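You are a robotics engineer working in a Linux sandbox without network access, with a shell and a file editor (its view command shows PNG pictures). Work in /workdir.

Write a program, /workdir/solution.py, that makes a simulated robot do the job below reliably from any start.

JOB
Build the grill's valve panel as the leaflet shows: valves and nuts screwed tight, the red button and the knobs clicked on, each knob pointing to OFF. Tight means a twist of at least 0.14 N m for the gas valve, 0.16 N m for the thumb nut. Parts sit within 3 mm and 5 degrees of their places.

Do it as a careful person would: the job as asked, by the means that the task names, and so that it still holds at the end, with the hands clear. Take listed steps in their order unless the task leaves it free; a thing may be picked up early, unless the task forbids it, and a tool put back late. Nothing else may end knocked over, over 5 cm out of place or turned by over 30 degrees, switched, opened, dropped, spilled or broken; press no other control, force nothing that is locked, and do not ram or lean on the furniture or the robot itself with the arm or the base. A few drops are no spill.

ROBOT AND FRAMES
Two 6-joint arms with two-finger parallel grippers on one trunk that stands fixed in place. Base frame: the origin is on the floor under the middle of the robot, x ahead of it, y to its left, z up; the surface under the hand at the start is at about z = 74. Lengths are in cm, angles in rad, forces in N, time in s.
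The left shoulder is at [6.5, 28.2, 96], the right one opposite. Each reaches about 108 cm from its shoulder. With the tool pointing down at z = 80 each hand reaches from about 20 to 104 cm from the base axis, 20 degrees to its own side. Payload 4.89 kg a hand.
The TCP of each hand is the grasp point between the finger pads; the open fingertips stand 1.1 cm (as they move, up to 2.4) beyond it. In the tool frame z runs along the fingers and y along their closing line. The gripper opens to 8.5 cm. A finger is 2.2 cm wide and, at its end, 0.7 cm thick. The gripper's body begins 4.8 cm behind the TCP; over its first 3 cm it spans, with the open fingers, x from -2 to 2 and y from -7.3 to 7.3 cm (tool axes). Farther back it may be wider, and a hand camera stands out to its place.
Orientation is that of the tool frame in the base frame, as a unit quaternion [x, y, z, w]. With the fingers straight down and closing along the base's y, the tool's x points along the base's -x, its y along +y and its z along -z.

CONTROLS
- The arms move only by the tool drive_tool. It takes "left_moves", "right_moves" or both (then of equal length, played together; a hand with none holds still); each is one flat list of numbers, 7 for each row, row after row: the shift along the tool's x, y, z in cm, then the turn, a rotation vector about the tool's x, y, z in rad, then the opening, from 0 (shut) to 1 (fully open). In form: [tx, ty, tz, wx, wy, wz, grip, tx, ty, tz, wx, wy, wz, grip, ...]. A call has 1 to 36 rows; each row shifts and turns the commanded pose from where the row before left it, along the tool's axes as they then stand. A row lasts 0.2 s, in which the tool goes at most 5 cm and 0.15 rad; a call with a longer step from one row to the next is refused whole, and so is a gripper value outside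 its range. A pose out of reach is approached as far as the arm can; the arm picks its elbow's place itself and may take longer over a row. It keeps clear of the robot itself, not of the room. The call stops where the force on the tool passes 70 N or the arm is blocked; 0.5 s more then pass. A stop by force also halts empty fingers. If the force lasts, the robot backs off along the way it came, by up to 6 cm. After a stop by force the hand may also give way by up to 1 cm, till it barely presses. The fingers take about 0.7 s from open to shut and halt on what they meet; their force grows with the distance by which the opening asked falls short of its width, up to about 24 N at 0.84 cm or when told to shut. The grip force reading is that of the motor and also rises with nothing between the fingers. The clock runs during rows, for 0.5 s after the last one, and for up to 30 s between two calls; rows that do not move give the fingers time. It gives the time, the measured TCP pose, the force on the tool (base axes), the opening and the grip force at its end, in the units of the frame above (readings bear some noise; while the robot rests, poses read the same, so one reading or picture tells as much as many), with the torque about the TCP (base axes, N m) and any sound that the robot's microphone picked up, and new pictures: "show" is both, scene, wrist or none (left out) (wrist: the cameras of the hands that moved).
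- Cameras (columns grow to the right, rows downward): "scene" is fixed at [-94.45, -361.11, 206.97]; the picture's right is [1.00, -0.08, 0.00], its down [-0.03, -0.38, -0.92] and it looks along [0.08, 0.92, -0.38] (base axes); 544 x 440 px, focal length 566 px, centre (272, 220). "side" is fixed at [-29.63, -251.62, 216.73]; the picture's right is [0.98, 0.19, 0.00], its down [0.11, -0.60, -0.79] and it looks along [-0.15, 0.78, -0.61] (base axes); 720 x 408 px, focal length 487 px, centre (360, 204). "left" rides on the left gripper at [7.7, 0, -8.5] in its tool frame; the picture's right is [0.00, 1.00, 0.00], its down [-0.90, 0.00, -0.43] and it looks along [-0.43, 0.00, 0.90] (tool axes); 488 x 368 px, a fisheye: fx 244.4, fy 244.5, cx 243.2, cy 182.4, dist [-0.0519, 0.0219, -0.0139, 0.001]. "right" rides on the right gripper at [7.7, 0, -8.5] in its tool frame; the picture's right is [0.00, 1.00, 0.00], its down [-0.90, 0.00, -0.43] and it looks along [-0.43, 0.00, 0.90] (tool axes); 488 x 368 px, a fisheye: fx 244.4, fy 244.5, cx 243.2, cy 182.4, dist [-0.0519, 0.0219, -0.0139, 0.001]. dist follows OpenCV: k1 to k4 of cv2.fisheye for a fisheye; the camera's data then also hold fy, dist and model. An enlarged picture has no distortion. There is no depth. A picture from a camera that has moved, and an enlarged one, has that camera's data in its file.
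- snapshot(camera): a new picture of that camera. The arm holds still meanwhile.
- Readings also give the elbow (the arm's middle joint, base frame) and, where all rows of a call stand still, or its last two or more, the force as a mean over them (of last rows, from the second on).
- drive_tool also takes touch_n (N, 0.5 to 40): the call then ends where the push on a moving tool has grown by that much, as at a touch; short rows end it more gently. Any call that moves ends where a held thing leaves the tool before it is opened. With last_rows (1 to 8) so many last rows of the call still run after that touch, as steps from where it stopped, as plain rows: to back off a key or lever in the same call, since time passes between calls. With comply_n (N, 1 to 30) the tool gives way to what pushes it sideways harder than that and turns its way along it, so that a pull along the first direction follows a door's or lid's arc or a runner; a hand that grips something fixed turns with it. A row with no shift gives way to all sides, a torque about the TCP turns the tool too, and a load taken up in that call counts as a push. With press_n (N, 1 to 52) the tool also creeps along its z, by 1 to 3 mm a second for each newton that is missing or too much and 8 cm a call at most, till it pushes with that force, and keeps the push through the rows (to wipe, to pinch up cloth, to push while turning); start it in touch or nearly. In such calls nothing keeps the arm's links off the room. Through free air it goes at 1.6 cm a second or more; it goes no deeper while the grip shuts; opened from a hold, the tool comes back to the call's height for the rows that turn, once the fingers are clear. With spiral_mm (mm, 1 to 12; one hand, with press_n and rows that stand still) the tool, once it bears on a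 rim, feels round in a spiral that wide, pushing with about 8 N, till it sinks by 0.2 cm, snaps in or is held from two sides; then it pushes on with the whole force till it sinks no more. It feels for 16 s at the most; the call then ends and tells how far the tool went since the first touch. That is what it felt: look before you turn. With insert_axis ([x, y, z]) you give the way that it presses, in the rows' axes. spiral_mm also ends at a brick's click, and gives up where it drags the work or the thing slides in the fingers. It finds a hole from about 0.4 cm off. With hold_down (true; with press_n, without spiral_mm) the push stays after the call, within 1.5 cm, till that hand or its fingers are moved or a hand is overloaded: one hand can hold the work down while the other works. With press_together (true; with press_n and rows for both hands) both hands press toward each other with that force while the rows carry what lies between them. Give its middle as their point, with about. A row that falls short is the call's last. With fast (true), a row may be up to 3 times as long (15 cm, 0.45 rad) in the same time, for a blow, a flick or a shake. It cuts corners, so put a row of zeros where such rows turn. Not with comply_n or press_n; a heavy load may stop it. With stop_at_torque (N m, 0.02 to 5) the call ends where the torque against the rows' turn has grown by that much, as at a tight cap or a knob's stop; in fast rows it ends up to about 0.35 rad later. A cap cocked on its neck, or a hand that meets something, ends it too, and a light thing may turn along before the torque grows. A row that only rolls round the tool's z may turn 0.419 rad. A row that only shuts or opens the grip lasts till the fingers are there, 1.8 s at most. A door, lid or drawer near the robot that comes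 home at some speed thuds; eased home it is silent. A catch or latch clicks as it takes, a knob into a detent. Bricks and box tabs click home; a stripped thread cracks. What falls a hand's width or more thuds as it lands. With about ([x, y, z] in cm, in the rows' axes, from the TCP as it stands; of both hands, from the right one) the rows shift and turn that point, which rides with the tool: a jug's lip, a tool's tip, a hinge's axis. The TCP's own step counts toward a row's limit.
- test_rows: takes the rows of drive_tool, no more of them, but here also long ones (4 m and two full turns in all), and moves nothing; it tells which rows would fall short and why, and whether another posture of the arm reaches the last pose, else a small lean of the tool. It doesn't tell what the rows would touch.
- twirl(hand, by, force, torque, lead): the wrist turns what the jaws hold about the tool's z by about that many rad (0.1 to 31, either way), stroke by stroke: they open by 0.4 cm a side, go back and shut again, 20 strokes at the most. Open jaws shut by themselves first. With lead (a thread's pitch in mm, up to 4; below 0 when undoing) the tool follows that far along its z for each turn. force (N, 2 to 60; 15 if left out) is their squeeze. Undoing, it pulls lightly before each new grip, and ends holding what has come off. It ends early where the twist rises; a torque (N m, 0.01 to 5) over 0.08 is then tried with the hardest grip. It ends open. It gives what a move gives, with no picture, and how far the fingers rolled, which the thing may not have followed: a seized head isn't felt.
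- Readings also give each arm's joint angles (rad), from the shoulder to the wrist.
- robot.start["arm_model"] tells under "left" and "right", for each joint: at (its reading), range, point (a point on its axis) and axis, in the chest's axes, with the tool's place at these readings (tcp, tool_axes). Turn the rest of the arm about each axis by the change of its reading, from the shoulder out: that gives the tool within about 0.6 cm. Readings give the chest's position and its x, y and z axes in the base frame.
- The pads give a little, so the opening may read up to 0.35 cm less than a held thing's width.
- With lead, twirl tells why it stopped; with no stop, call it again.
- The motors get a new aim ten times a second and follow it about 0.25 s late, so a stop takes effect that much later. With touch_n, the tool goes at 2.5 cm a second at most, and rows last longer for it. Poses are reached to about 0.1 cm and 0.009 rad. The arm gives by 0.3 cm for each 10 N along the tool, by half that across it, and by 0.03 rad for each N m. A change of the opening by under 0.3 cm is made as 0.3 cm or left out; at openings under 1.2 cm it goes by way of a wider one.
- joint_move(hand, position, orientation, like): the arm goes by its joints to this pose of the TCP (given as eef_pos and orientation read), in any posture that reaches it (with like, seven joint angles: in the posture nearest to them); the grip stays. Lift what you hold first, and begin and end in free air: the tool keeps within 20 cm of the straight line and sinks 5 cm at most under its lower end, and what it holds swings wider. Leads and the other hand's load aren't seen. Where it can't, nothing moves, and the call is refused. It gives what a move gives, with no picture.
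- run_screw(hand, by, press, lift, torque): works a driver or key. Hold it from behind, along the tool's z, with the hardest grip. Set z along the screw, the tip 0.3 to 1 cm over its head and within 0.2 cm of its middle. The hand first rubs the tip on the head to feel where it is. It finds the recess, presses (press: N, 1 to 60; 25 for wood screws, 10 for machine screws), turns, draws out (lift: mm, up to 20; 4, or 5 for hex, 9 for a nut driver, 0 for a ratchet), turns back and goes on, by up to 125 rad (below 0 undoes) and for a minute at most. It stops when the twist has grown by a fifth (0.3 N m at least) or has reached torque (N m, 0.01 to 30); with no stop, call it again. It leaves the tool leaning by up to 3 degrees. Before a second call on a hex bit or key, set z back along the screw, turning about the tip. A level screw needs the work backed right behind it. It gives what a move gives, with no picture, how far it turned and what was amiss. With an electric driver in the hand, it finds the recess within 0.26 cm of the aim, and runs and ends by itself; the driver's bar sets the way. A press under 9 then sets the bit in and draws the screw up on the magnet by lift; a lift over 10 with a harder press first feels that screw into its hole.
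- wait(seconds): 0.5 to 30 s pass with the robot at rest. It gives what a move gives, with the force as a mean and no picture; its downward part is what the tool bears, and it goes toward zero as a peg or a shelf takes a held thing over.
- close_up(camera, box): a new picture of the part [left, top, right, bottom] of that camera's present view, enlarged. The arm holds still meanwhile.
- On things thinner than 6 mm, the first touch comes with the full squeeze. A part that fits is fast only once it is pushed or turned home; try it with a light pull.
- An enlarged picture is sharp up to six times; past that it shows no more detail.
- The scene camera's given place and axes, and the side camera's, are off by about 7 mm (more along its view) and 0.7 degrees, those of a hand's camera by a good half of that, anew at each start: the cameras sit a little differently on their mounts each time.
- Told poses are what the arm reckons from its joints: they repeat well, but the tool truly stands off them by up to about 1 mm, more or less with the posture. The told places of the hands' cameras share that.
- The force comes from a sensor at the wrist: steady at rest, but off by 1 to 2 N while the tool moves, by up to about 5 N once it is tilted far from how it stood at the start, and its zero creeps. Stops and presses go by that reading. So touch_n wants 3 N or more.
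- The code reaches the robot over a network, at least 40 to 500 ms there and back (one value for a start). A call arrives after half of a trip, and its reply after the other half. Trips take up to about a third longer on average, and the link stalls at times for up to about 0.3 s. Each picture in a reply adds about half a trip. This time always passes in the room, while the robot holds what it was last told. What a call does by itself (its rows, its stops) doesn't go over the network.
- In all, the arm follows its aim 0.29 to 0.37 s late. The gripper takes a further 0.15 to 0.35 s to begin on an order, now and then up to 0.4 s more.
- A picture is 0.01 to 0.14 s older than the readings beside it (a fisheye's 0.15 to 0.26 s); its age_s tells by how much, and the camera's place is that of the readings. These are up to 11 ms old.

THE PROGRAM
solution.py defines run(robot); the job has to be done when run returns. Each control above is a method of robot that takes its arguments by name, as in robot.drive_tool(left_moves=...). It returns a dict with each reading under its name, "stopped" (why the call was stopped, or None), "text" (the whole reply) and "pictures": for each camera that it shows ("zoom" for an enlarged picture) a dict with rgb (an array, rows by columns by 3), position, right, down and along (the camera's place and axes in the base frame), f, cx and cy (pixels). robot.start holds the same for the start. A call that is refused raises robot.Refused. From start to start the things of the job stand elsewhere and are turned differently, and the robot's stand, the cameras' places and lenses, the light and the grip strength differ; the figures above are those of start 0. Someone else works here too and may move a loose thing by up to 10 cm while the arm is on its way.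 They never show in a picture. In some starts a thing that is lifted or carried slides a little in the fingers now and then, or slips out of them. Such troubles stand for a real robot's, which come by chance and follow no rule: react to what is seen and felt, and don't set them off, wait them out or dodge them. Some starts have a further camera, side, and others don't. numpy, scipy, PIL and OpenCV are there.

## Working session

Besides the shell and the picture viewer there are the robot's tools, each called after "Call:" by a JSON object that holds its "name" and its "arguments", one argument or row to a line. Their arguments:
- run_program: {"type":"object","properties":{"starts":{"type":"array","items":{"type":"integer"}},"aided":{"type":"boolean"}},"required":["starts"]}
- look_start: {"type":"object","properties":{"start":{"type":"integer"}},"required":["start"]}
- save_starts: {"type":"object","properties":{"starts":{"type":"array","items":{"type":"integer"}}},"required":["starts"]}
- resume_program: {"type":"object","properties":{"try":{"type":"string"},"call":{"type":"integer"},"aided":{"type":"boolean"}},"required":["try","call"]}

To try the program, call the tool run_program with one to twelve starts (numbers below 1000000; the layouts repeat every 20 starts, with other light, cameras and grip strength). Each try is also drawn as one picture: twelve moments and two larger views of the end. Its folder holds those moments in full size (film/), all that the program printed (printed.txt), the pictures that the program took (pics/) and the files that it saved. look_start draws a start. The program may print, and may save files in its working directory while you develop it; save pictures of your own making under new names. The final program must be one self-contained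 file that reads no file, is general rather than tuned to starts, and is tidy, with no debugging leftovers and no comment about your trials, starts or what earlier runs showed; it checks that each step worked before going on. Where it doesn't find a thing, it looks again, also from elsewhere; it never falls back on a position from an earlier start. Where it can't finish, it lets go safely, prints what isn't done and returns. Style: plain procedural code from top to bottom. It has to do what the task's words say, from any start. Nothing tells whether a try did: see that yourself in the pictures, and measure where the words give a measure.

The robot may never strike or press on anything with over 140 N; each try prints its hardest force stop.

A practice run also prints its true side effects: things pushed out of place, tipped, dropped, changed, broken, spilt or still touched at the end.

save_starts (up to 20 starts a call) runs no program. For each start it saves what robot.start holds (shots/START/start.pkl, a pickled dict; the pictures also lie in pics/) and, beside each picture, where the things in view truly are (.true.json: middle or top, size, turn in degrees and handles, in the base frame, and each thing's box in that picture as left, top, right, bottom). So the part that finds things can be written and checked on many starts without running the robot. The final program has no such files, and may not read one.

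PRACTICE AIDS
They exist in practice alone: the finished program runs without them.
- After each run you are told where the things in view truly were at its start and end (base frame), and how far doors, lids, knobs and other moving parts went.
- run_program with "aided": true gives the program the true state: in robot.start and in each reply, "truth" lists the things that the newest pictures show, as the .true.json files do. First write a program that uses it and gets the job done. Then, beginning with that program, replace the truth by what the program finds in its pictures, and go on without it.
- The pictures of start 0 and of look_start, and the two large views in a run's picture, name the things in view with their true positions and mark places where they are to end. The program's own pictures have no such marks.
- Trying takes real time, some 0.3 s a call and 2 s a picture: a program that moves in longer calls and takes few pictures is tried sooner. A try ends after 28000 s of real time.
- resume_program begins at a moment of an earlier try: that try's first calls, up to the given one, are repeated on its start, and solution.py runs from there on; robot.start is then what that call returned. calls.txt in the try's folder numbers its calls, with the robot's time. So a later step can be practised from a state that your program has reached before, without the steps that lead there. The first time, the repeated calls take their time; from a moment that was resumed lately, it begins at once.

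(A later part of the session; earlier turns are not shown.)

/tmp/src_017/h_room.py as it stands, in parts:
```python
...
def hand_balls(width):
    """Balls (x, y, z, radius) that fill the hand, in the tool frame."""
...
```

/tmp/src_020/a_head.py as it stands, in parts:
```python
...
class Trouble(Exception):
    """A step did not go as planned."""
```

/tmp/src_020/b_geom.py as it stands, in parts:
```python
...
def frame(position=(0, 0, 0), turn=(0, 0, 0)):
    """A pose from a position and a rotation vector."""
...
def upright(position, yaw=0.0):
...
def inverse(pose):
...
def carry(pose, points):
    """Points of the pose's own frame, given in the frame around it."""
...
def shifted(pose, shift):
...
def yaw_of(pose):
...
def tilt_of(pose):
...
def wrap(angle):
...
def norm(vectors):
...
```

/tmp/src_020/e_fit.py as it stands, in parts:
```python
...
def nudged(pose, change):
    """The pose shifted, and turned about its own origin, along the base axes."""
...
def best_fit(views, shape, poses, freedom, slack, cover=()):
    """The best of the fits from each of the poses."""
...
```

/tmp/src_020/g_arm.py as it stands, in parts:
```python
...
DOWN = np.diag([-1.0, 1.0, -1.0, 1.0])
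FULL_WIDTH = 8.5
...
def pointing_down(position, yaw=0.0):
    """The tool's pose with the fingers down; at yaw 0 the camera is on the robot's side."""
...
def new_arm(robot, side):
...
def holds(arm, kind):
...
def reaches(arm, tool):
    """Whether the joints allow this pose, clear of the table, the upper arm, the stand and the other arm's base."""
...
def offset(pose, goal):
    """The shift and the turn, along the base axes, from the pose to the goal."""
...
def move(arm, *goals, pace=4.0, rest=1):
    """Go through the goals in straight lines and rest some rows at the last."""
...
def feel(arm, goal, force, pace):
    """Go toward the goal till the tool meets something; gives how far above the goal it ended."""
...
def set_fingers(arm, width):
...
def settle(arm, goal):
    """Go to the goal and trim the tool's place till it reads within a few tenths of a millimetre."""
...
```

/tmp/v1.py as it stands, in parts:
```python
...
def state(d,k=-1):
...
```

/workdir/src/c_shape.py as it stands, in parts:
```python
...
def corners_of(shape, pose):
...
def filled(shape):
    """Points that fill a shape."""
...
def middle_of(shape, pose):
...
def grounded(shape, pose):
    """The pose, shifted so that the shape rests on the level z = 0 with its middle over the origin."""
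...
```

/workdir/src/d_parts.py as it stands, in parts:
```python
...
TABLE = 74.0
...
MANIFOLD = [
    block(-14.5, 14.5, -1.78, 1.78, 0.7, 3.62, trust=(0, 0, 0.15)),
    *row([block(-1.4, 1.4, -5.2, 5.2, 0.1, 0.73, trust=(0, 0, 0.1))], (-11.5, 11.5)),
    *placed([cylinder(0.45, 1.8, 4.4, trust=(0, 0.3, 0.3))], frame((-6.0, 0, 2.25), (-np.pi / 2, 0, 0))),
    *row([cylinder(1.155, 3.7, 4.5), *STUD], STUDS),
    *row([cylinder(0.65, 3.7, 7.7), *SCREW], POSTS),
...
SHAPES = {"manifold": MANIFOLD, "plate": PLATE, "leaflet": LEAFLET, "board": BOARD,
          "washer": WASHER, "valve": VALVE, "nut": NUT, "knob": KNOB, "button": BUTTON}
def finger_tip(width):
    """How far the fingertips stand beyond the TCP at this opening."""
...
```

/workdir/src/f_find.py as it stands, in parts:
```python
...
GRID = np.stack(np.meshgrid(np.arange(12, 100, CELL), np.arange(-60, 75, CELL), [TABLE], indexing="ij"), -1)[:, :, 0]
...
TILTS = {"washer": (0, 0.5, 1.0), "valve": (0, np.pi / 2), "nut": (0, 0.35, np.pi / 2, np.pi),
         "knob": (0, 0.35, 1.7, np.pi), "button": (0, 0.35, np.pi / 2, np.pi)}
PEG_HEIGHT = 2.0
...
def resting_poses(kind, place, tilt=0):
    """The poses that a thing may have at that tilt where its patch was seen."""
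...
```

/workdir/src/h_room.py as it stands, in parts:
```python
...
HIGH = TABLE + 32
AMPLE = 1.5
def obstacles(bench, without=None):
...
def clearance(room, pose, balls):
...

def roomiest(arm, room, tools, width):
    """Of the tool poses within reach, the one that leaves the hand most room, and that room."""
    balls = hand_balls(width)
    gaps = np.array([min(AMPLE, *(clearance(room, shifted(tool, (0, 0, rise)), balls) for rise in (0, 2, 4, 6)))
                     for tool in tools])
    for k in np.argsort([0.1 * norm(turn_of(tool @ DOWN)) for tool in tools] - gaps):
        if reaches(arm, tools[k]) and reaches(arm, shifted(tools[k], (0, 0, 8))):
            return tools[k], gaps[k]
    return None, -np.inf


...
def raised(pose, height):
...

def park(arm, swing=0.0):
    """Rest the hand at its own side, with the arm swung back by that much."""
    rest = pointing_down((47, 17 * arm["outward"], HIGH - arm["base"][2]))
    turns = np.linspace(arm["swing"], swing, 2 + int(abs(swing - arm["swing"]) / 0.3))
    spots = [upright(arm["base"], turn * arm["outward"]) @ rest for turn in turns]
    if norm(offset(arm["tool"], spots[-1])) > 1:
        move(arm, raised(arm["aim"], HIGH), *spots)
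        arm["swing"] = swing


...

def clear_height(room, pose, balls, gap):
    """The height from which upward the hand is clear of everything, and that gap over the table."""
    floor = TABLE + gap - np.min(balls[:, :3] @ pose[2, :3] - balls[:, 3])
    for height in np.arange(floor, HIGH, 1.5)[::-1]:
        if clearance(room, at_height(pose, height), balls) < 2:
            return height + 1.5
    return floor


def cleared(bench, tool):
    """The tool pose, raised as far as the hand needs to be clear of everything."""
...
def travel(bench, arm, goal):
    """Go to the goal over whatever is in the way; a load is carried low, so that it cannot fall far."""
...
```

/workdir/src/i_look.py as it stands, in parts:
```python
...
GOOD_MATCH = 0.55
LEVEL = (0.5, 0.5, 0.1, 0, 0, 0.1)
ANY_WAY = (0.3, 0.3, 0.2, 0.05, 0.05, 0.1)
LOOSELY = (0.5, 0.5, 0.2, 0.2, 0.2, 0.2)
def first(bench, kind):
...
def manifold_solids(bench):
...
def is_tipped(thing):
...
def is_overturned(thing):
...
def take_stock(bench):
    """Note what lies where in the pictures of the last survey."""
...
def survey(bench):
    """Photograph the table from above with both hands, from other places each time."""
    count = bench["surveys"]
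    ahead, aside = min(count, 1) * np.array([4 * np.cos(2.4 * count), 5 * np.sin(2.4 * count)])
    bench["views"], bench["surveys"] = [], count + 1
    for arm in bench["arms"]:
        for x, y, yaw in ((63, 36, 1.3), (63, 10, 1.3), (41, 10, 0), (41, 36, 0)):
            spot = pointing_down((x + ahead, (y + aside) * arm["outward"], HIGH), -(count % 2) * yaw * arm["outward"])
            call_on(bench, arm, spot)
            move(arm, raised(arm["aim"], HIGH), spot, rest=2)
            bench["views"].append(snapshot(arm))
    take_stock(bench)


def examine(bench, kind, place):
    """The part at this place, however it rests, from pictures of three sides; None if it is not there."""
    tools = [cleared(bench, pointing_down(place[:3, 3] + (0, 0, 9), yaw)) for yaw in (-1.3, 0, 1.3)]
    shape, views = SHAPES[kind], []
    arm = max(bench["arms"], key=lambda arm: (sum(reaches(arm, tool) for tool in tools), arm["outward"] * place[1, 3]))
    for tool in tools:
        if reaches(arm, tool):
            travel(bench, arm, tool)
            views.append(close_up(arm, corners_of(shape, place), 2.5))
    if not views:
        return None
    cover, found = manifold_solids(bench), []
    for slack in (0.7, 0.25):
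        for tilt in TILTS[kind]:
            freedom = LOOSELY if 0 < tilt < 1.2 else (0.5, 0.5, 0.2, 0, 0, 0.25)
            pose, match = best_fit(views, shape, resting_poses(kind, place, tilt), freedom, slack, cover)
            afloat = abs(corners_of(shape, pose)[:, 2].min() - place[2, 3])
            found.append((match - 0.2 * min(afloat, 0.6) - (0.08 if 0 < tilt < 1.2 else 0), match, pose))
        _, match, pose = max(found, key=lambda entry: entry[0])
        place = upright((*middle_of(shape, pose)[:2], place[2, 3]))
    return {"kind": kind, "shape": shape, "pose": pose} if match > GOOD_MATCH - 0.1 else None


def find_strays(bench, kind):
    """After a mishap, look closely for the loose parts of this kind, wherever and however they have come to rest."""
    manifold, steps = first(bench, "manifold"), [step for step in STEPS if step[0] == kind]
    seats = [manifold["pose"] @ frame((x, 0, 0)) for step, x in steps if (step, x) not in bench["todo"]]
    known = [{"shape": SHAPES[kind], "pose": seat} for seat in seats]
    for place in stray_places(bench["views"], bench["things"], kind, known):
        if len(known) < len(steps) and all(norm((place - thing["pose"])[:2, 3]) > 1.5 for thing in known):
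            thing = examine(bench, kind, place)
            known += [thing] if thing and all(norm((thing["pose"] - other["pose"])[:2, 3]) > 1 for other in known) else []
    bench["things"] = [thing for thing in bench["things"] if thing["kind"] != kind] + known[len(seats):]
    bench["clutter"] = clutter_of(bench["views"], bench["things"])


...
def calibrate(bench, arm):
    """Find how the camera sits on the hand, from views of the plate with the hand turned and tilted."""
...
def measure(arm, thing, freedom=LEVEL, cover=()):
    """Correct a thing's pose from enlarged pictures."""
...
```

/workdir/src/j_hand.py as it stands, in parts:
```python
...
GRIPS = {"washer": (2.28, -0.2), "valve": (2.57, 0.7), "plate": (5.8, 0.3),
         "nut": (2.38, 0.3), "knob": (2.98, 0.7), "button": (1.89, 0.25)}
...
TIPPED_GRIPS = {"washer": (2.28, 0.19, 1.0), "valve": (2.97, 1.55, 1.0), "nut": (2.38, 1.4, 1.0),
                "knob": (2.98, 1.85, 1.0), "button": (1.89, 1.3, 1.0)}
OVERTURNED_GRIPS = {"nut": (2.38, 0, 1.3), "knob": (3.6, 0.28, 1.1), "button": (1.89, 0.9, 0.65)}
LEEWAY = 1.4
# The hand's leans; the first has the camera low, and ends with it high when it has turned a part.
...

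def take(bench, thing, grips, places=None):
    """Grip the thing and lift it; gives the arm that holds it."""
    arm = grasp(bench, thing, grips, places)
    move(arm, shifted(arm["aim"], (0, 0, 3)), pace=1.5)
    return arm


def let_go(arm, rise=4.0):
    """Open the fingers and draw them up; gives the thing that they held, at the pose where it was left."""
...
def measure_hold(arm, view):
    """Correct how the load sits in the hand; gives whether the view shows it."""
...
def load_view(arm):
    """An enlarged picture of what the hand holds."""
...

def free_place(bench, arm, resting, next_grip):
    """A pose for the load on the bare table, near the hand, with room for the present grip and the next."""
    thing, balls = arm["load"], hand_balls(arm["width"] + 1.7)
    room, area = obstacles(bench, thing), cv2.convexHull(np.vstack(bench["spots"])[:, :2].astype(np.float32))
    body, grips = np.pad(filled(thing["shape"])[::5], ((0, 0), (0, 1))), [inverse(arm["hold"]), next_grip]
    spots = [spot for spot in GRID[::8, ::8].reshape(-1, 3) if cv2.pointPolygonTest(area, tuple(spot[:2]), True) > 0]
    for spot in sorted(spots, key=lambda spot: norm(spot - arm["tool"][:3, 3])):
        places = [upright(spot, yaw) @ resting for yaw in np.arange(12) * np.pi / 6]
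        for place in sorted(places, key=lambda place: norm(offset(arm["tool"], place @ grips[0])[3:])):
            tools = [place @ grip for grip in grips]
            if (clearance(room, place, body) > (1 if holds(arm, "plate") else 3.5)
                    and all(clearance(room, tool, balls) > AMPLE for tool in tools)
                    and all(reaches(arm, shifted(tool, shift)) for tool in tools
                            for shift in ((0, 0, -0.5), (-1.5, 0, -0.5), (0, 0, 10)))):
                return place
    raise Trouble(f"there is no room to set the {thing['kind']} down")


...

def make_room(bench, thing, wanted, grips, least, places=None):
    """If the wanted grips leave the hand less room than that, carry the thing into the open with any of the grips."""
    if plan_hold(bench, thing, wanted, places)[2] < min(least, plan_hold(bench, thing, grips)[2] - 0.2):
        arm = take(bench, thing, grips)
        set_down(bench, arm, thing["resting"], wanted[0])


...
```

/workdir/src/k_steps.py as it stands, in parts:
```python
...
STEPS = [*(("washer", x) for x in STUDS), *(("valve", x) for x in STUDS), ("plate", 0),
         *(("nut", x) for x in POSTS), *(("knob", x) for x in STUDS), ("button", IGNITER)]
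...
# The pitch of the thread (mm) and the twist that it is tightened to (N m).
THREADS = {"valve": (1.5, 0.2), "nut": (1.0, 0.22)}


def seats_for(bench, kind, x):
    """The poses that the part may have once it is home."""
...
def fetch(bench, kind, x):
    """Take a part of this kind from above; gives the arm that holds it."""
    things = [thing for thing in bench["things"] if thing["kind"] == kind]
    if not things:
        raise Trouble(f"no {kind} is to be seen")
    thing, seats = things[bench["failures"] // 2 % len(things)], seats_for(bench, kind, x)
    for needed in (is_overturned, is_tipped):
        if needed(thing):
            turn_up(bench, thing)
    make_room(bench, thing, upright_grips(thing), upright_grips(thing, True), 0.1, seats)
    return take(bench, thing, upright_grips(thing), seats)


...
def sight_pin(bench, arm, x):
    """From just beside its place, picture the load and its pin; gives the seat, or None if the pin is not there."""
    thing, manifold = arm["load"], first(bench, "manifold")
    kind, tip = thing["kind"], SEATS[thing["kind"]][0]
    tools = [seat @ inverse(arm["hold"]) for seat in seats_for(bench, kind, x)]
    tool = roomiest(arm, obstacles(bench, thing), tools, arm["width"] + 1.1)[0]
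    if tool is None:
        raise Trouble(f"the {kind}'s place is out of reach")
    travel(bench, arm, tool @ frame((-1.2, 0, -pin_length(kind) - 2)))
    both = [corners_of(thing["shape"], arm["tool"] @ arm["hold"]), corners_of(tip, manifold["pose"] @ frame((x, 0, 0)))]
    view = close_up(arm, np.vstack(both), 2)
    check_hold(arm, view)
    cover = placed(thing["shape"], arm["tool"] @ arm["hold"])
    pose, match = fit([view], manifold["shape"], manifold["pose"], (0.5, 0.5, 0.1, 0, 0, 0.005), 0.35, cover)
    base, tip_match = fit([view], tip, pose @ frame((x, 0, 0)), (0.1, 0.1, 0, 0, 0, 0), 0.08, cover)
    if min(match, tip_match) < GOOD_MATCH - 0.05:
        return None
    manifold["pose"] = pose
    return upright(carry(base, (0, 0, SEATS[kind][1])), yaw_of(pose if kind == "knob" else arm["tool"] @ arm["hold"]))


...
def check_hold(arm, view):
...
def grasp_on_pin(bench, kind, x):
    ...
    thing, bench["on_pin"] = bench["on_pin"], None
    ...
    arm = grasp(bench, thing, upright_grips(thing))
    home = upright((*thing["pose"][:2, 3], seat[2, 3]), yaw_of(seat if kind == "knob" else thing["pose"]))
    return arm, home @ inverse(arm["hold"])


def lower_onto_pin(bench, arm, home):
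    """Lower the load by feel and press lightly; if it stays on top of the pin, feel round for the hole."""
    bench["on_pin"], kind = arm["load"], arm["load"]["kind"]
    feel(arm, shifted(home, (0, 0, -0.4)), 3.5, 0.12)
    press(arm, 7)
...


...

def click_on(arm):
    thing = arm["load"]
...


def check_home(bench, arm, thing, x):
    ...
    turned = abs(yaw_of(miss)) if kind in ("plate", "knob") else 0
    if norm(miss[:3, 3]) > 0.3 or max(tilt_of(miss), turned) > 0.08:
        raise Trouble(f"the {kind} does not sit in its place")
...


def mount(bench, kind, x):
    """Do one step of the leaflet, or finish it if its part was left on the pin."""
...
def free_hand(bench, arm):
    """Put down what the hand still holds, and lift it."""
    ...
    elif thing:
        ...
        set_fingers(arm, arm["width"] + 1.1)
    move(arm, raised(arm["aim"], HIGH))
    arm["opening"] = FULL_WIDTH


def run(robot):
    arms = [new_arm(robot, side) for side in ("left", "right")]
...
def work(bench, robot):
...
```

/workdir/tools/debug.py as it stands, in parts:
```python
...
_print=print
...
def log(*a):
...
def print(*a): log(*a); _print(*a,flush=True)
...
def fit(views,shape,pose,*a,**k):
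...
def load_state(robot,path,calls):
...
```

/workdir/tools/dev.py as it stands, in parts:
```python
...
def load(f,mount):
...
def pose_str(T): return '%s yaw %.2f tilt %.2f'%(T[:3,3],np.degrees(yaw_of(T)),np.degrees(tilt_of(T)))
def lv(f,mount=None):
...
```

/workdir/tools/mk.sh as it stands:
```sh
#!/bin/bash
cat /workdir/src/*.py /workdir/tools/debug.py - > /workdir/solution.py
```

View /workdir/view/a.png

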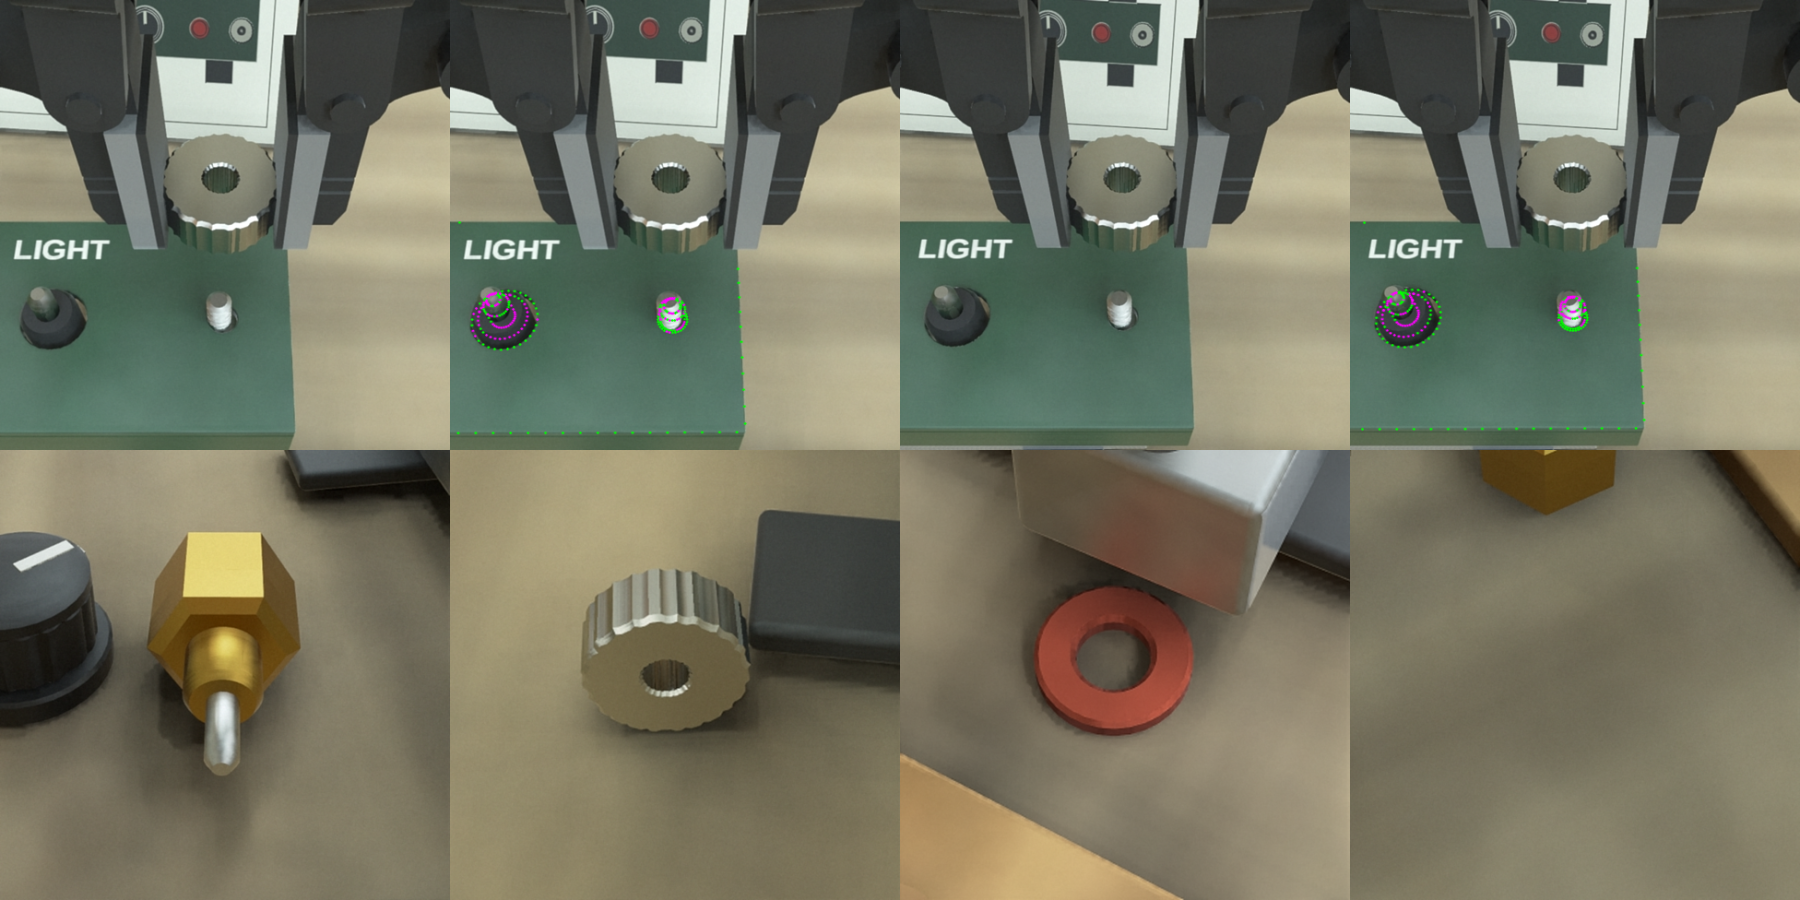

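```bash
cd /workdir; tail -42 runs/021_start0/log.txt | cut -c1-220; grep -h 'out of reach' runs/021_*/log.txt | cut -c1-330 | head; grep -h '>> examine' runs/021_*/log.txt runs/020_*/log.txt | grep -v 'None' | grep 'truth \[\]'; grep -h '>> examine' runs/021_*/log.txt | grep 'None' | grep -v 'truth \[\]'
```

```text
   button [ 70.4  -36.92  73.98] y0.2 t0.0 0.83 0.92
   knob [ 57.28 -28.09  73.93] y0.8 t0.0 0.86 0.81
   knob [ 39.48 -27.09  73.98] y-0.6 t0.0 0.85 0.82
   knob [ 49.8  -27.34  73.94] y0.8 t0.0 0.85 0.77
   nut [ 62.62 -25.64  74.  ] y1.0 t0.0 0.88 0.91
   nut [32.01 -6.44 73.99] y-0.5 t0.0 0.88 0.89
   #259 t 758.6 r [ 53.02 -58.98 105.98] y-0.1 t0.3 F [-0.5  0.1 -0.1] T [-0.06 -0.07  0.01] w 8.51
   #260 t 763.3 l [47.96 15.26 84.88] y-74.6 t0.1 F [0.3 0.3 0.3] T [-0.03  0.04  0.04] w 8.51
   #262 t 768.3 l [47.98 15.27 84.89] y-0.1 t0.2 F [ 0.5 -0.9 -0.1] T [0.14 0.07 0.03] w 8.51
   #264 t 773.1 l [47.99 15.3  84.89] y74.7 t0.2 F [ 0.4 -0.8 -0.2] T [0.11 0.05 0.02] w 8.51
>> examine washer [48.  15.3 76. ] -> (array([48.2, 15.3, 76.1]), 0) truth [([48.2, 15.2, 76.2], 0)]
   #266 t 781.5 l [ 52.83  59.04 105.98] y0.2 t0.1 F [ 0.1 -1.6 -0.6] T [0.24 0.   0.03] w 8.51
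   #267 t 786.7 r [60.03 -5.06 82.98] y-74.6 t0.1 F [-0.5 -0.1  0.1] T [-0.01 -0.1   0.01] w 8.51
   #269 t 791.5 r [60.05 -5.07 83.  ] y0.0 t0.2 F [-0.8 -0.7  0.8] T [ 0.06 -0.15  0.  ] w 8.51
   #271 t 796.4 r [60.05 -5.06 83.  ] y74.4 t0.2 F [-0.8 -0.5  0.3] T [ 0.02 -0.17 -0.02] w 8.51
>> examine washer [60.  -5.1 74. ] -> (array([59.9, -5.2, 74.2]), 0) truth [([59.8, -5.1, 74.2], 0)]
   #273 t 805.5 r [63.33 -8.39 82.98] y-74.6 t0.2 F [-0.6  0.2 -0.1] T [-0.05 -0.1  -0.01] w 8.51
   #275 t 810.4 r [63.32 -8.4  82.97] y0.1 t0.1 F [-1.   0.3 -0.2] T [-0.1  -0.16 -0.02] w 8.51
   #277 t 815.2 r [63.31 -8.4  82.96] y74.5 t0.1 F [-1.   0.4  0.3] T [-0.1  -0.16 -0.01] w 8.51
>> examine washer [63.3 -8.4 74. ] -> (array([63. , -8.5, 75.2]), 91) truth [([62.9, -8.4, 75.1], 90)]
== state 00_278 call 278
== mount washer -8.8 00:32:22
   #279 t 823.5 r [61.93 -8.39 83.33] y-6.6 t32.5 F [-0.7  0.2 -0.6] T [-0.06 -0.17 -0.08] w 5.31
   fit washer p115 0.80 [63.2  -8.58 75.08] y7.5 t91.0 moved [ 0.   -0.03 -0.11] [ 0.   0.  -1.4]
   #281 t 826.5 r [62.03 -8.38 83.33] y-8.1 t32.5 F [-0.8  0.2 -0.3] T [-0.06 -0.14 -0.08] w 3.73
   #282 t 830.5 r [61.98 -8.39 76.72] y-8.1 t32.5 F [-1.2  0.2 -0.3] T [-0.07 -0.18 -0.06] w 3.73
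   #283 t 832.8 r [61.98 -8.38 76.72] y-8.4 t32.5 F [-1.1  0.3 -0.3] T [-0.08 -0.18 -0.06] w 2.28
   #284 t 834.7 r [61.89 -8.38 79.74] y-8.5 t32.5 F [-0.8  0.7 -1.3] T [-0.11 -0.22 -0.15] w 2.28
Trying again: there is no room to set the washer down.
   #285 t 836.8 l [ 52.83  59.02 105.99] y0.2 t0.1 F [ 0.7 -0.8 -0.9] T [0.13 0.08 0.03] w 8.51
   #286 t 838.7 r [61.94 -8.47 82.71] y-8.5 t32.5 F [-1.5  0.2 -0.7] T [-0.07 -0.23 -0.08] w 2.28
   fit washer p116 0.85 [63.18 -8.73 81.14] y-5.7 t93.9 moved [ 0.03 -0.06  0.07] [-0.5 -2.8  1.3]
   fit washer p116 0.82 [63.27 -8.74 81.09] y4.4 t91.0 moved [ 0.08 -0.01 -0.04] [0.  0.  1.2]
>> hold washer right [ 0.27 -0.06 -2.09] y179.1 t58.5 slid [-0.11 -0.05  0.05]
Trying again: there is no room to set the washer down.
   #288 t 841.6 l [ 52.83  59.02 105.99] y0.2 t0.1 F [ 0.6 -1.  -0.6] T [0.16 0.07 0.03] w 8.51
   #289 t 843.5 r [61.92 -8.45 85.78] y-8.5 t32.5 F [-0.6  0.6 -0.9] T [-0.1  -0.16 -0.11] w 2.28
   fit washer p117 0.86 [63.17 -8.72 84.2 ] y-3.3 t94.0 moved [-0.08 -0.    0.04] [-0.4 -3.   1.2]
   fit washer p117 0.83 [63.17 -8.72 84.2 ] y9.1 t91.0 moved [ 0.01  0.01 -0.01] [ 0.  -0.   4.7]
>> hold washer right [ 0.23 -0.07 -2.03] y179.0 t58.7 slid [ 0.04 -0.   -0.07]
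Could not clear the right hand: there is no room to set the washer down.
Not done: washer, washer, washer, valve, valve, valve, plate, nut, nut, knob, knob, knob, button
Trying again: the nut is out of reach.
   #165 t 411.8 r [ 54.48  19.85 104.09] y123.5 t57.8 F [-1.6 -2.4  1.7] T [0.25 0.   0.31] w 3.28 right hand out of reach, approached as far as the arm can: row 7 (row 7: joint 3 at its end (1 is at the shoulder); short by 1.9 cm and 0.0 rad)
Trying again: the right hand stopped short: out of reach.
   #167 t 414.5 r [ 54.36  19.69 104.95] y123.7 t57.8 F [-1.7 -2.7  1.3] T [ 0.22 -0.02  0.36] w 3.28 right hand out of reach, approached as far as the arm can: row 1 (row 1: joint 3 at its end (1 is at the shoulder); short by 1.0 cm and 0.0 rad)
   #168 t 415.5 r [ 54.39  19.61 105.38] y123.5 t57.8 F [-1.1 -2.9  1.3] T [0.25 0.   0.33] w 3.28 right hand out of reach, approached as far as the arm can: row 1 (row 1: joint 3 at its end (1 is at the shoulder); short by 0.7 cm and 0.0 rad)
Trying again: the right hand stopped short: out of reach.
>> examine nut [ 22.2 -16.5  74. ] -> (array([ 22. , -17. ,  75.2]), 90) truth []
```

```bash
cd /workdir; cat > /tmp/ex.py <<'EOF'
exec(open('/tmp/v1.py').read().split("if __name__")[0])
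import re
from multiprocessing import Pool
jobs=[]
for d in sorted(glob.glob('runs/021_*')):
    tools={f:pickle.load(open(f,'rb'))['tool'] for f in sorted(glob.glob(d+'/p*.pkl'))}
    L=open(d+'/log.txt').read().split('\n'); last=0
    for i,l in enumerate(L):
        m=re.match(r'>> examine (\w+) \[(.*?)\] -> (.*) truth (.*)',l)
        if not m: continue
        fs=[]
        for k in range(i-1,i-7,-1):
            q=re.match(r'   #\d+ t \S+ [lr] \[(.*?)\] y(\S+)',L[k])
            if not q: break
            p=np.array(q[1].split(),float)
            c=[f for f,T in tools.items() if norm(T[:3,3]-p)<0.012 and abs(np.degrees(yaw_of(T@DOWN))-float(q[2]))<0.1 and p[2]<100]
            fs+=c[:1]
        if fs: jobs.append((d,m[1],np.array(m[2].split(),float),m[3],m[4],fs[:3]))
pickle.dump(jobs,open('/tmp/exjobs.pkl','wb'))
def do(j):
    d,kind,p,res,truth,fs=j
    views=[lv(f) for f in fs]; shape=SHAPES[kind]; place=upright(p); found=[]
    for slack in (0.7, 0.25):
        for tilt in TILTS[kind]:
            freedom = LOOSELY if 0 < tilt < 1.2 else (0.5, 0.5, 0.2, 0, 0, 0.25)
            pose, match = best_fit(views, shape, resting_poses(kind, place, tilt), freedom, slack)
            afloat = abs(corners_of(shape, pose)[:, 2].min() - place[2, 3])
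            found.append((match - 0.2 * min(afloat, 0.6) - (0.08 if 0 < tilt < 1.2 else 0), match, pose))
        _, match, pose = max(found, key=lambda entry: entry[0])
        place = upright((*middle_of(shape, pose)[:2], place[2, 3]))
    return kind,len(fs),round(match,2),round(np.degrees(tilt_of(pose))),truth!='[]'
with Pool(2) as P: R=P.map(do,jobs)
for t in (True,False): print(t,sorted([r[:4] for r in R if r[4]==t],key=lambda r:r[2])[:14] if t else sorted([r[:4] for r in R if r[4]==t],key=lambda r:-r[2])[:8])
print(len(R))
EOF
time OMP_NUM_THREADS=1 python /tmp/ex.py
```

```text
True [('nut', 3, np.float64(0.55), 180), ('washer', 3, np.float64(0.58), 0), ('washer', 3, np.float64(0.6), 0), ('washer', 3, np.float64(0.6), 0), ('washer', 3, np.float64(0.65), 91), ('knob', 3, np.float64(0.65), 97), ('nut', 3, np.float64(0.66), 90), ('nut', 3, np.float64(0.66), 90), ('nut', 3, np.float64(0.66), 90), ('nut', 3, np.float64(0.67), 90), ('nut', 3, np.float64(0.67), 90), ('nut', 3, np.float64(0.67), 90), ('nut', 3, np.float64(0.68), 90), ('washer', 3, np.float64(0.69), 0)]
False [('nut', 3, np.float64(0.43), 90), ('nut', 3, np.float64(0.43), 90), ('nut', 3, np.float64(0.37), 90), ('nut', 3, np.float64(0.37), 90), ('nut', 3, np.float64(0.37), 90), ('nut', 3, np.float64(0.36), 90), ('nut', 3, np.float64(0.31), 90), ('nut', 3, np.float64(0.26), 90)]
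96
real	2m38.586s
user	4m30.215s
sys	0m0.987s
```

```bash
cd /workdir; cp -r src /tmp/src_021; python - <<'EOF'
import re
def sub(f,a,b,n=1):
    s=open('src/'+f).read(); assert s.count(a)>=1,(f,a); assert n==0 or s.count(a)==n,(f,a,s.count(a)); open('src/'+f,'w').write(s.replace(a,b))

# ---- h_room
sub('h_room.py','''def roomiest(arm, room, tools, width):
    """Of the tool poses within reach, the one that leaves the hand most room, and that room."""
    balls = hand_balls(width)
    gaps = np.array([min(AMPLE, *(clearance(room, shifted(tool, (0, 0, rise)), balls) for rise in (0, 2, 4, 6)))
                     for tool in tools])
''','''def roomiest(arm, room, tools, openings):
    """Of the tool poses within reach, the one that leaves the opened hand most room, and that room."""
    gaps = np.array([min(AMPLE, *(clearance(room, shifted(tool, (0, 0, rise)), balls) for rise in (0, 2, 4, 6)))
                     for tool, balls in zip(tools, map(hand_balls, openings))])
''')
sub('h_room.py','''def park(arm, swing=0.0):''','''def lifted(arm):
    """The tool's pose, raised to where it clears all on the table, or as far toward that as the arm reaches."""
    poses = [raised(arm["aim"], HIGH - less) for less in range(0, 15, 3)]
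    return next((pose for pose in poses if reaches(arm, pose)), poses[0])


def park(arm, swing=0.0):''')
sub('h_room.py','move(arm, raised(arm["aim"], HIGH), *spots)','move(arm, lifted(arm), *spots)')
sub('h_room.py','''def clear_height(room, pose, balls, gap):
    """The height from which upward the hand is clear of everything, and that gap over the table."""
    floor = TABLE + gap - np.min(balls[:, :3] @ pose[2, :3] - balls[:, 3])
''','''def touching_height(pose, balls):
    """The tool's height at which the hand meets the table."""
    return TABLE - np.min(balls[:, :3] @ pose[2, :3] - balls[:, 3])


def clear_height(room, pose, balls, gap):
    """The height from which upward the hand is clear of everything, and that gap over the table."""
    floor = touching_height(pose, balls) + gap
''')
# ---- i_look
sub('i_look.py','move(arm, raised(arm["aim"], HIGH), spot, rest=2)','move(arm, lifted(arm), spot, rest=2)')
sub('i_look.py','if match > GOOD_MATCH - 0.1 else None','if match > GOOD_MATCH - 0.05 else None')
sub('i_look.py','''            known += [thing] if thing and all(norm((thing["pose"] - other["pose"])[:2, 3]) > 1 for other in known) else []
''','''            if thing and all(norm((thing["pose"] - other["pose"])[:2, 3]) > 1 for other in known):
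                known.append(thing)
''')
# ---- j_hand
s=open('src/j_hand.py').read()
a=s.index('LEEWAY = 1.4'); b=s.index('def take(')
s=s[:a]+'''LEEWAY = 0.7
# Ways to get hold of a part in a corner: the hand's lean, how much higher the fingers end, how far they stand aside.
PLAIN = [(0, 0, 0)]
ASIDE = [*PLAIN, (0, 0, -0.6), (0, 0, 0.6)]
MAKESHIFT = [*ASIDE, *((lean, 0, 0) for lean in (-0.57, -0.3, 0.3, 0.57)), *((0, 0.45, x) for _, _, x in ASIDE)]


def grip_sizes(thing):
    return (OVERTURNED_GRIPS if is_overturned(thing) else TIPPED_GRIPS if is_tipped(thing) else GRIPS)[thing["kind"]]


def length_of(thing):
    return corners_of(thing["shape"], np.eye(4))[:, 2].max()


def lowest(thing):
    return corners_of(thing["shape"], thing["pose"])[:, 2].min()


def grip_width(thing, tool):
    """The part's width between the fingers, which close across it or on its two ends."""
    return length_of(thing) if abs(tool[:3, 1] @ thing["pose"][:3, 2]) > 0.9 else grip_sizes(thing)[0]


def aimed_at(point, floor, yaws, ways, width):
    """Tool poses that aim at the point and have the lowest corners of the fingertips at the floor."""
    tools = []
    for lean, rise, aside in ways:
        depth = (point[2] - floor - rise - 1.1 * abs(np.sin(lean))) / np.cos(lean)
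        tool = frame((aside, 0, 0), (0, lean, 0)) @ pointing_down((0, 0, finger_tip(width) - depth))
        tools += [upright(point, yaw) @ tool for yaw in yaws]
    return tools


def upright_grips(thing, makeshift=False):
    """Tool poses, in the part's frame, that hold it upright; makeshift ones only serve to get it out of a corner."""
    kind, (width, tips) = thing["kind"], GRIPS[thing["kind"]]
    if abs(lowest(thing) - TABLE - PEG_HEIGHT) > 0.3:
        tips = max(tips, 0.06)
    yaws = {"plate": [0, np.pi], "valve": np.pi / 6 + np.arange(6) * np.pi / 3}.get(kind, np.arange(24) * np.pi / 12)
    ways = PLAIN if not makeshift else ASIDE if kind == "washer" else MAKESHIFT
    return aimed_at((0, 0, tips + 1.2), tips, yaws, ways, width)


def tipped_grips(thing, makeshift=False):
    """Tool poses, in the part's frame, with which a tipped part can be turned toward upright, or makeshift ones."""
    pose, (width, along, depth) = thing["pose"], grip_sizes(thing)
    point, yaw = carry(pose, (0, 0, along)), np.arctan2(*-pose[1::-1, 2])
    turns = np.arange(12) * np.pi / 6 if is_overturned(thing) else np.array([0, np.pi] if makeshift else [0])
    floor = max(lowest(thing) + 0.12, point[2] - depth)
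    # The hand begins with its camera low, and ends with it high when it has turned the part.
    tools = aimed_at(point, floor, yaw + turns, MAKESHIFT if makeshift else [(-min(0.57, tilt_of(pose) / 2), 0, 0)], width)
    if makeshift and abs(pose[2, 2]) < 0.2 and thing["kind"] != "washer":
        length = length_of(thing)
        tools += aimed_at(carry(pose, (0, 0, length / 2)), floor, yaw + turns + np.pi / 2, MAKESHIFT, length)
    return [inverse(pose) @ tool for tool in tools]


def plan_hold(bench, thing, grips, places=None, arms=None):
    """The arm and the tool pose with the most room to take the thing, and that room; it has to reach a place too."""
    room, plans = obstacles(bench, thing), []
    spots = [thing["pose"], *(places or [])[:1]]
    for arm in arms or bench["arms"]:
        tools = [thing["pose"] @ grip for grip in grips
                 if places is None or any(reaches(arm, place @ grip) for place in places)]
        tool, gap = roomiest(arm, room, tools, [grip_width(thing, tool) + LEEWAY for tool in tools])
        stretch = max(norm(spot[:2, 3] - arm["base"][:2]) for spot in spots)
        plans.append((gap - 0.01 * stretch, arm, tool, gap))
    return max(plans, key=lambda plan: plan[0])[1:]


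def grasp(bench, thing, grips, places=None):
    """Look closely at the thing and grip it; gives the arm that holds it."""
    kind = thing["kind"]
    arm, tool, _ = plan_hold(bench, thing, grips, places)
    if tool is None:
        raise Trouble(f"the {kind} is out of reach")
    arm["opening"] = min(grip_width(thing, tool) + 3, FULL_WIDTH)
    travel(bench, arm, cleared(bench, shifted(tool, (0, 0, 10 if kind == "plate" else 6.5))))
    measure(arm, thing, ANY_WAY if kind == "plate" and bench["failures"] else LEVEL, manifold_solids(bench))
    arm, tool, gap = plan_hold(bench, thing, grips, places, [arm])
    if tool is None:
        raise Trouble(f"the {kind} is out of reach")
    width = grip_width(thing, tool)
    arm["opening"] = width + LEEWAY + np.clip(gap, 0, LEEWAY)
    settle(arm, raised(tool, arm["aim"][2, 3]))
    if feel(arm, tool, 6, 0.5) > 0.25:
        arm["barred"].append(tool)
        raise Trouble(f"the fingers met something on their way to the {kind}")
    set_fingers(arm, 0)
    if abs(arm["width"] - width) > 0.35:
        raise Trouble(f"the fingers did not get the {kind}")
    arm["load"], arm["hold"] = thing, inverse(arm["tool"]) @ thing["pose"]
    thing["resting"] = grounded(thing["shape"], thing["pose"])
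    return arm


'''+s[b:]
a=s.index('def free_place('); b=s.index('def make_room(')
s=s[:a]+'''def setting_pose(arm, place):
    """The tool pose that has the load at the place, or just over it where the fingers would meet the table first."""
    tool = place @ inverse(arm["hold"])
    return raised(tool, touching_height(tool, hand_balls(arm["width"])))


def free_place(bench, arm, resting, next_grip):
    """A pose for the load on the bare table, near the hand, with room for the present grip and the next; or None."""
    thing, balls = arm["load"], hand_balls(arm["width"] + 1.7)
    room, area = obstacles(bench, thing), cv2.convexHull(np.vstack(bench["spots"])[:, :2].astype(np.float32))
    body = np.pad(filled(thing["shape"])[::5], ((0, 0), (0, 1)))
    spots = [spot for spot in GRID[::8, ::8].reshape(-1, 3) if cv2.pointPolygonTest(area, tuple(spot[:2]), True) > 0]
    for spot in sorted(spots, key=lambda spot: norm(spot - arm["tool"][:3, 3])):
        places = [upright(spot, yaw) @ resting for yaw in np.arange(12) * np.pi / 6]
        for place in sorted(places, key=lambda place: norm(offset(arm["tool"] @ arm["hold"], place)[3:])):
            tools = [setting_pose(arm, place), place @ next_grip]
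            if (clearance(room, place, body) > (1 if holds(arm, "plate") else 3.5)
                    and all(clearance(room, tool, balls) > AMPLE for tool in tools)
                    and all(reaches(arm, shifted(tool, shift)) for tool in tools
                            for shift in ((0, 0, -0.5), (-1.5, 0, -0.5), (0, 0, 10)))):
                return place
    return None


def set_down(bench, arm, resting, next_grip):
    """Put the load on a free place of the table, resting in the given way; if there is none, put it back."""
    thing, free = arm["load"], free_place(bench, arm, resting, next_grip)
    place = thing["pose"] if free is None else free
    travel(bench, arm, shifted(setting_pose(arm, place), (0, 0, 2)))
    seen = measure_hold(arm, load_view(arm))
    tool = setting_pose(arm, place)
    move(arm, shifted(tool, (0, 0, 0.8 if seen else 2)), pace=1.5)
    feel(arm, shifted(tool, (0, 0, -0.5)), 3, 0.2)
    let_go(arm, 6)["pose"][2, 3] = place[2, 3]
    if free is None:
        raise Trouble(f"there is no room to set the {thing['kind']} down")


'''+s[b:]
open('src/j_hand.py','w').write(s)

# ---- k_steps
sub('k_steps.py','make_room(bench, thing, upright_grips(thing), upright_grips(thing, True), 0.1, seats)','make_room(bench, thing, upright_grips(thing), upright_grips(thing, True), 0.25, seats)')
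sub('k_steps.py','tools, arm["width"] + 1.1)[0]','tools, [arm["width"] + 1.1] * len(tools))[0]')
sub('k_steps.py','''    base, tip_match = fit([view], tip, pose @ frame((x, 0, 0)), (0.1, 0.1, 0, 0, 0, 0), 0.08, cover)
    if min(match, tip_match) < GOOD_MATCH - 0.05:
        return None
''','''    guesses = [pose @ frame((x + along, across, 0)) for along in (0, -0.15, 0.15) for across in (0, -0.15, 0.15)]
    base, tip_match = best_fit([view], tip, guesses, (0.1, 0.1, 0, 0, 0, 0), 0.08, cover)
    if tip_match < GOOD_MATCH or match < GOOD_MATCH - 0.2:
        return None
''')
sub('k_steps.py','''    home = upright((*thing["pose"][:2, 3], seat[2, 3]), yaw_of(seat if kind == "knob" else thing["pose"]))
''','''    home = upright((*thing["pose"][:2, 3], seat[2, 3]), yaw_of(thing["pose"]))
''')
sub('k_steps.py','''def click_on(arm):''','''def point_to_off(bench, arm):
    """See where the knob points, now that it is on its stem, and turn it to OFF."""
    for _ in range(3):
        check_hold(arm, load_view(arm))
        pose = arm["tool"] @ arm["hold"]
        turn = wrap(yaw_of(first(bench, "manifold")["pose"]) - yaw_of(pose))
        if abs(turn) < 0.03:
            return
        move(arm, nudged(pose, (0, 0, 0, 0, 0, turn)) @ inverse(arm["hold"]), rest=2)
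    raise Trouble("the knob does not point to OFF")


def click_on(arm):''')
sub('k_steps.py','''    if norm(miss[:3, 3]) > 0.3 or max(tilt_of(miss), turned) > 0.08:''','''    if norm(miss[:2, 3]) > 0.4 or abs(miss[2, 3]) > 0.3 or max(tilt_of(miss), turned) > np.radians(5):''')
sub('k_steps.py','''    lower_onto_pin(bench, arm, home)
    if kind in THREADS:''','''    lower_onto_pin(bench, arm, home)
    if kind == "knob" and not arm["load"].get("clicked"):
        point_to_off(bench, arm)
    if kind in THREADS:''')
sub('k_steps.py','move(arm, raised(arm["aim"], HIGH))','move(arm, lifted(arm))')
s=open('src/k_steps.py').read()
s=s[:s.index('def run(robot):')]+'''def next_step(bench):
    """Do the next step of the leaflet; at the start and after a failure, look over the table first."""
    kind, x = bench["todo"][0]
    if bench["failures"]:
        for arm in bench["arms"]:
            free_hand(bench, arm)
    if bench["failures"] or not bench["surveys"]:
        survey(bench)
    uncalibrated = [arm for arm in bench["arms"][::-1] if not arm["calibrated"]]
    for arm in uncalibrated:
        calibrate(bench, arm)
    if uncalibrated:
        take_stock(bench)
    if bench["failures"] and kind != "plate" and not bench["on_pin"]:
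        find_strays(bench, kind)
    mount(bench, kind, x)
    bench["todo"], bench["failures"] = bench["todo"][1:], 0


def new_bench(robot):
    """All that is known of the arms, the table and the work."""
    return {"arms": [new_arm(robot, side) for side in ("left", "right")], "todo": list(STEPS), "assembly": MANIFOLD,
            "things": [], "spots": [], "surveys": 0, "on_pin": None, "failures": 0}


def run(robot):
    bench = new_bench(robot)
    while bench["todo"] and bench["failures"] < ATTEMPTS:
        try:
            next_step(bench)
        except (Trouble, robot.Refused) as trouble:
            print(f"Trying again: {trouble}.")
            bench["failures"] += 1
    for arm in bench["arms"]:
        try:
            free_hand(bench, arm)
            park(arm, arm["swing"])
        except (Trouble, robot.Refused) as trouble:
            print(f"Could not clear the {arm['side']} hand: {trouble}.")
    if bench["todo"]:
        print("Not done:", ", ".join(kind for kind, _ in bench["todo"]))
    else:
        print("The panel is built.")
'''
s=s.replace('''THREADS = {"valve": (1.5, 0.2), "nut": (1.0, 0.22)}
''','''THREADS = {"valve": (1.5, 0.2), "nut": (1.0, 0.22)}
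# How often a step is tried.
ATTEMPTS = 10
''')
open('src/k_steps.py','w').write(s)
EOF
awk 'length>120{print FILENAME": "FNR": "length}' src/*.py
cat > /tmp/t1.py <<'EOF'
exec(open('/tmp/v1.py').read().split("if __name__")[0])
def desc(t,tool):
    return 'none' if tool is None else '%s w%.2f'%(pose_str(tool@DOWN),grip_width(t,tool))
for d,k in (('13',-1),('12',-1),('0',-1)):
    b=state('runs/021_start'+d,k); kind=b['todo'][0][0]; t=[o for o in b['things'] if o['kind']==kind and is_tipped(o)][0]
    t0=time.time()
    for ms in (False,True):
        arm,tool,gap=plan_hold(b,t,tipped_grips(t,ms)); print(d,kind,ms,arm['side'],'%.2f'%gap,desc(t,tool),'%.1fs'%(time.time()-t0))
    if d=='0':
        arm,tool,gap=plan_hold(b,t,tipped_grips(t)); arm['load']=t; arm['hold']=inverse(tool)@t['pose']; arm['tool']=tool; arm['width']=2.28
        t0=time.time(); p=free_place(b,arm,np.eye(4),upright_grips(t)[0]); print(p if p is None else (pose_str(p),pose_str(setting_pose(arm,p)@DOWN)),time.time()-t0)
EOF
python /tmp/t1.py
```

```text
src/j_hand.py: 63: 123
13 valve False right -0.51 [66.123 -5.114 76.708] yaw -99.50 tilt 32.66 w2.97 0.0s
13 valve True right 1.50 [66.093 -5.291 76.23 ] yaw -9.50 tilt 0.00 w4.80 0.2s
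12 nut False right -0.61 [56.513 -4.971 76.748] yaw 96.98 tilt 32.66 w2.38 0.0s
12 nut True right 1.05 [55.706 -3.319 77.01 ] yaw 6.98 tilt 0.00 w1.41 0.1s
0 washer False right 0.99 [61.966 -8.399 76.814] yaw -6.93 tilt 32.66 w2.28 0.0s
0 washer True right 1.50 [63.6   -8.597 76.603] yaw -6.93 tilt 0.00 w2.28 0.1s
('[64.8 -9.6 74. ] yaw 90.00 tilt 0.00', '[ 64.808 -11.249  76.076] yaw -89.71 tilt 58.35') 0.054123640060424805
```

```bash
cd /workdir; python - <<'EOF'
s=open('src/j_hand.py').read()
a='''    tools = aimed_at(point, floor, yaw + turns, MAKESHIFT if makeshift else [(-min(0.57, tilt_of(pose) / 2), 0, 0)], width)
'''
b='''    ways = MAKESHIFT if makeshift else [(-min(0.57, tilt_of(pose) / 2), 0, 0)]
    tools = aimed_at(point, floor, yaw + turns, ways, width)
'''
assert a in s; open('src/j_hand.py','w').write(s.replace(a,b))
EOF
cat > tools/resume.py <<'EOF'

# ---- development only: go on from a saved state ----
import glob
RESUME={'steps':1,'done':0,'states':[]}
def new_bench(robot):
    for f in RESUME['states']:
        b=load_state(robot,'/workdir/runs/'+f,int(f.split('_')[-1][:-4]))
        if all(norm(a['tool'][:3,3]-robot.start[a['side']+'_eef_pos'])<0.3 for a in b['arms'] if a['side']+'_eef_pos' in robot.start):
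            b['failures']=max(1,min(b['failures'],2)); _print('resumed',f); return b
    raise SystemExit('no state')
_next_step=next_step
def next_step(bench):
    _next_step(bench); RESUME['done']+=1
    if RESUME['done']>=RESUME['steps']: bench['todo']=[]
EOF
ls runs/021_start13/state_05* runs/021_start12/state_08* runs/021_start0/state*; tail -3 runs/021_start13/calls.txt | cut -c1-150; sed -n '354,359p' runs/021_start13/calls.txt | cut -c1-120; grep -n '== state\|Trying' runs/021_start12/log.txt | tail -16
```

```text
runs/021_start0/state_00_137.pkl
runs/021_start0/state_00_184.pkl
runs/021_start0/state_00_231.pkl
runs/021_start0/state_00_278.pkl
runs/021_start0/state_00_44.pkl
runs/021_start0/state_00_91.pkl
runs/021_start12/state_08_488.pkl
runs/021_start12/state_08_520.pkl
runs/021_start12/state_08_564.pkl
runs/021_start12/state_08_614.pkl
runs/021_start12/state_08_659.pkl
runs/021_start12/state_08_704.pkl
runs/021_start12/state_08_735.pkl
runs/021_start13/state_05_288.pkl
runs/021_start13/state_05_322.pkl
runs/021_start13/state_05_356.pkl
runs/021_start13/state_05_386.pkl
runs/021_start13/state_05_416.pkl
runs/021_start13/state_05_449.pkl
runs/021_start13/state_05_480.pkl
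486 1371.2 s drive_tool
487 1376.3 s drive_tool
488 1377.4 s drive_tool
354 1025.4 s close_up
355 1029.1 s drive_tool
356 1029.2 s close_up
357 1045.6 s drive_tool
358 1045.7 s close_up
359 1047.0 s drive_tool
569:Trying again: dropped the nut.
644:== state 07_465 call 465
679:== state 08_488 call 488
681:Trying again: the nut is out of reach.
759:== state 08_520 call 520
765:Trying again: the fingers met something on their way to the nut.
800:== state 08_564 call 564
806:Trying again: the fingers met something on their way to the nut.
846:== state 08_614 call 614
852:Trying again: the fingers met something on their way to the nut.
888:== state 08_659 call 659
895:Trying again: the fingers met something on their way to the nut.
931:== state 08_704 call 704
938:Trying again: the fingers met something on their way to the nut.
963:== state 08_735 call 735
969:Trying again: the fingers met something on their way to the nut.
```

```bash
cd /workdir; (cat tools/resume.py; echo "RESUME.update(states=['021_start13/state_05_356.pkl','021_start12/state_08_520.pkl','021_start0/state_00_278.pkl'])") | tools/mk.sh; python -c "import ast;ast.parse(open('solution.py').read())"
```

```text
(no output)
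```

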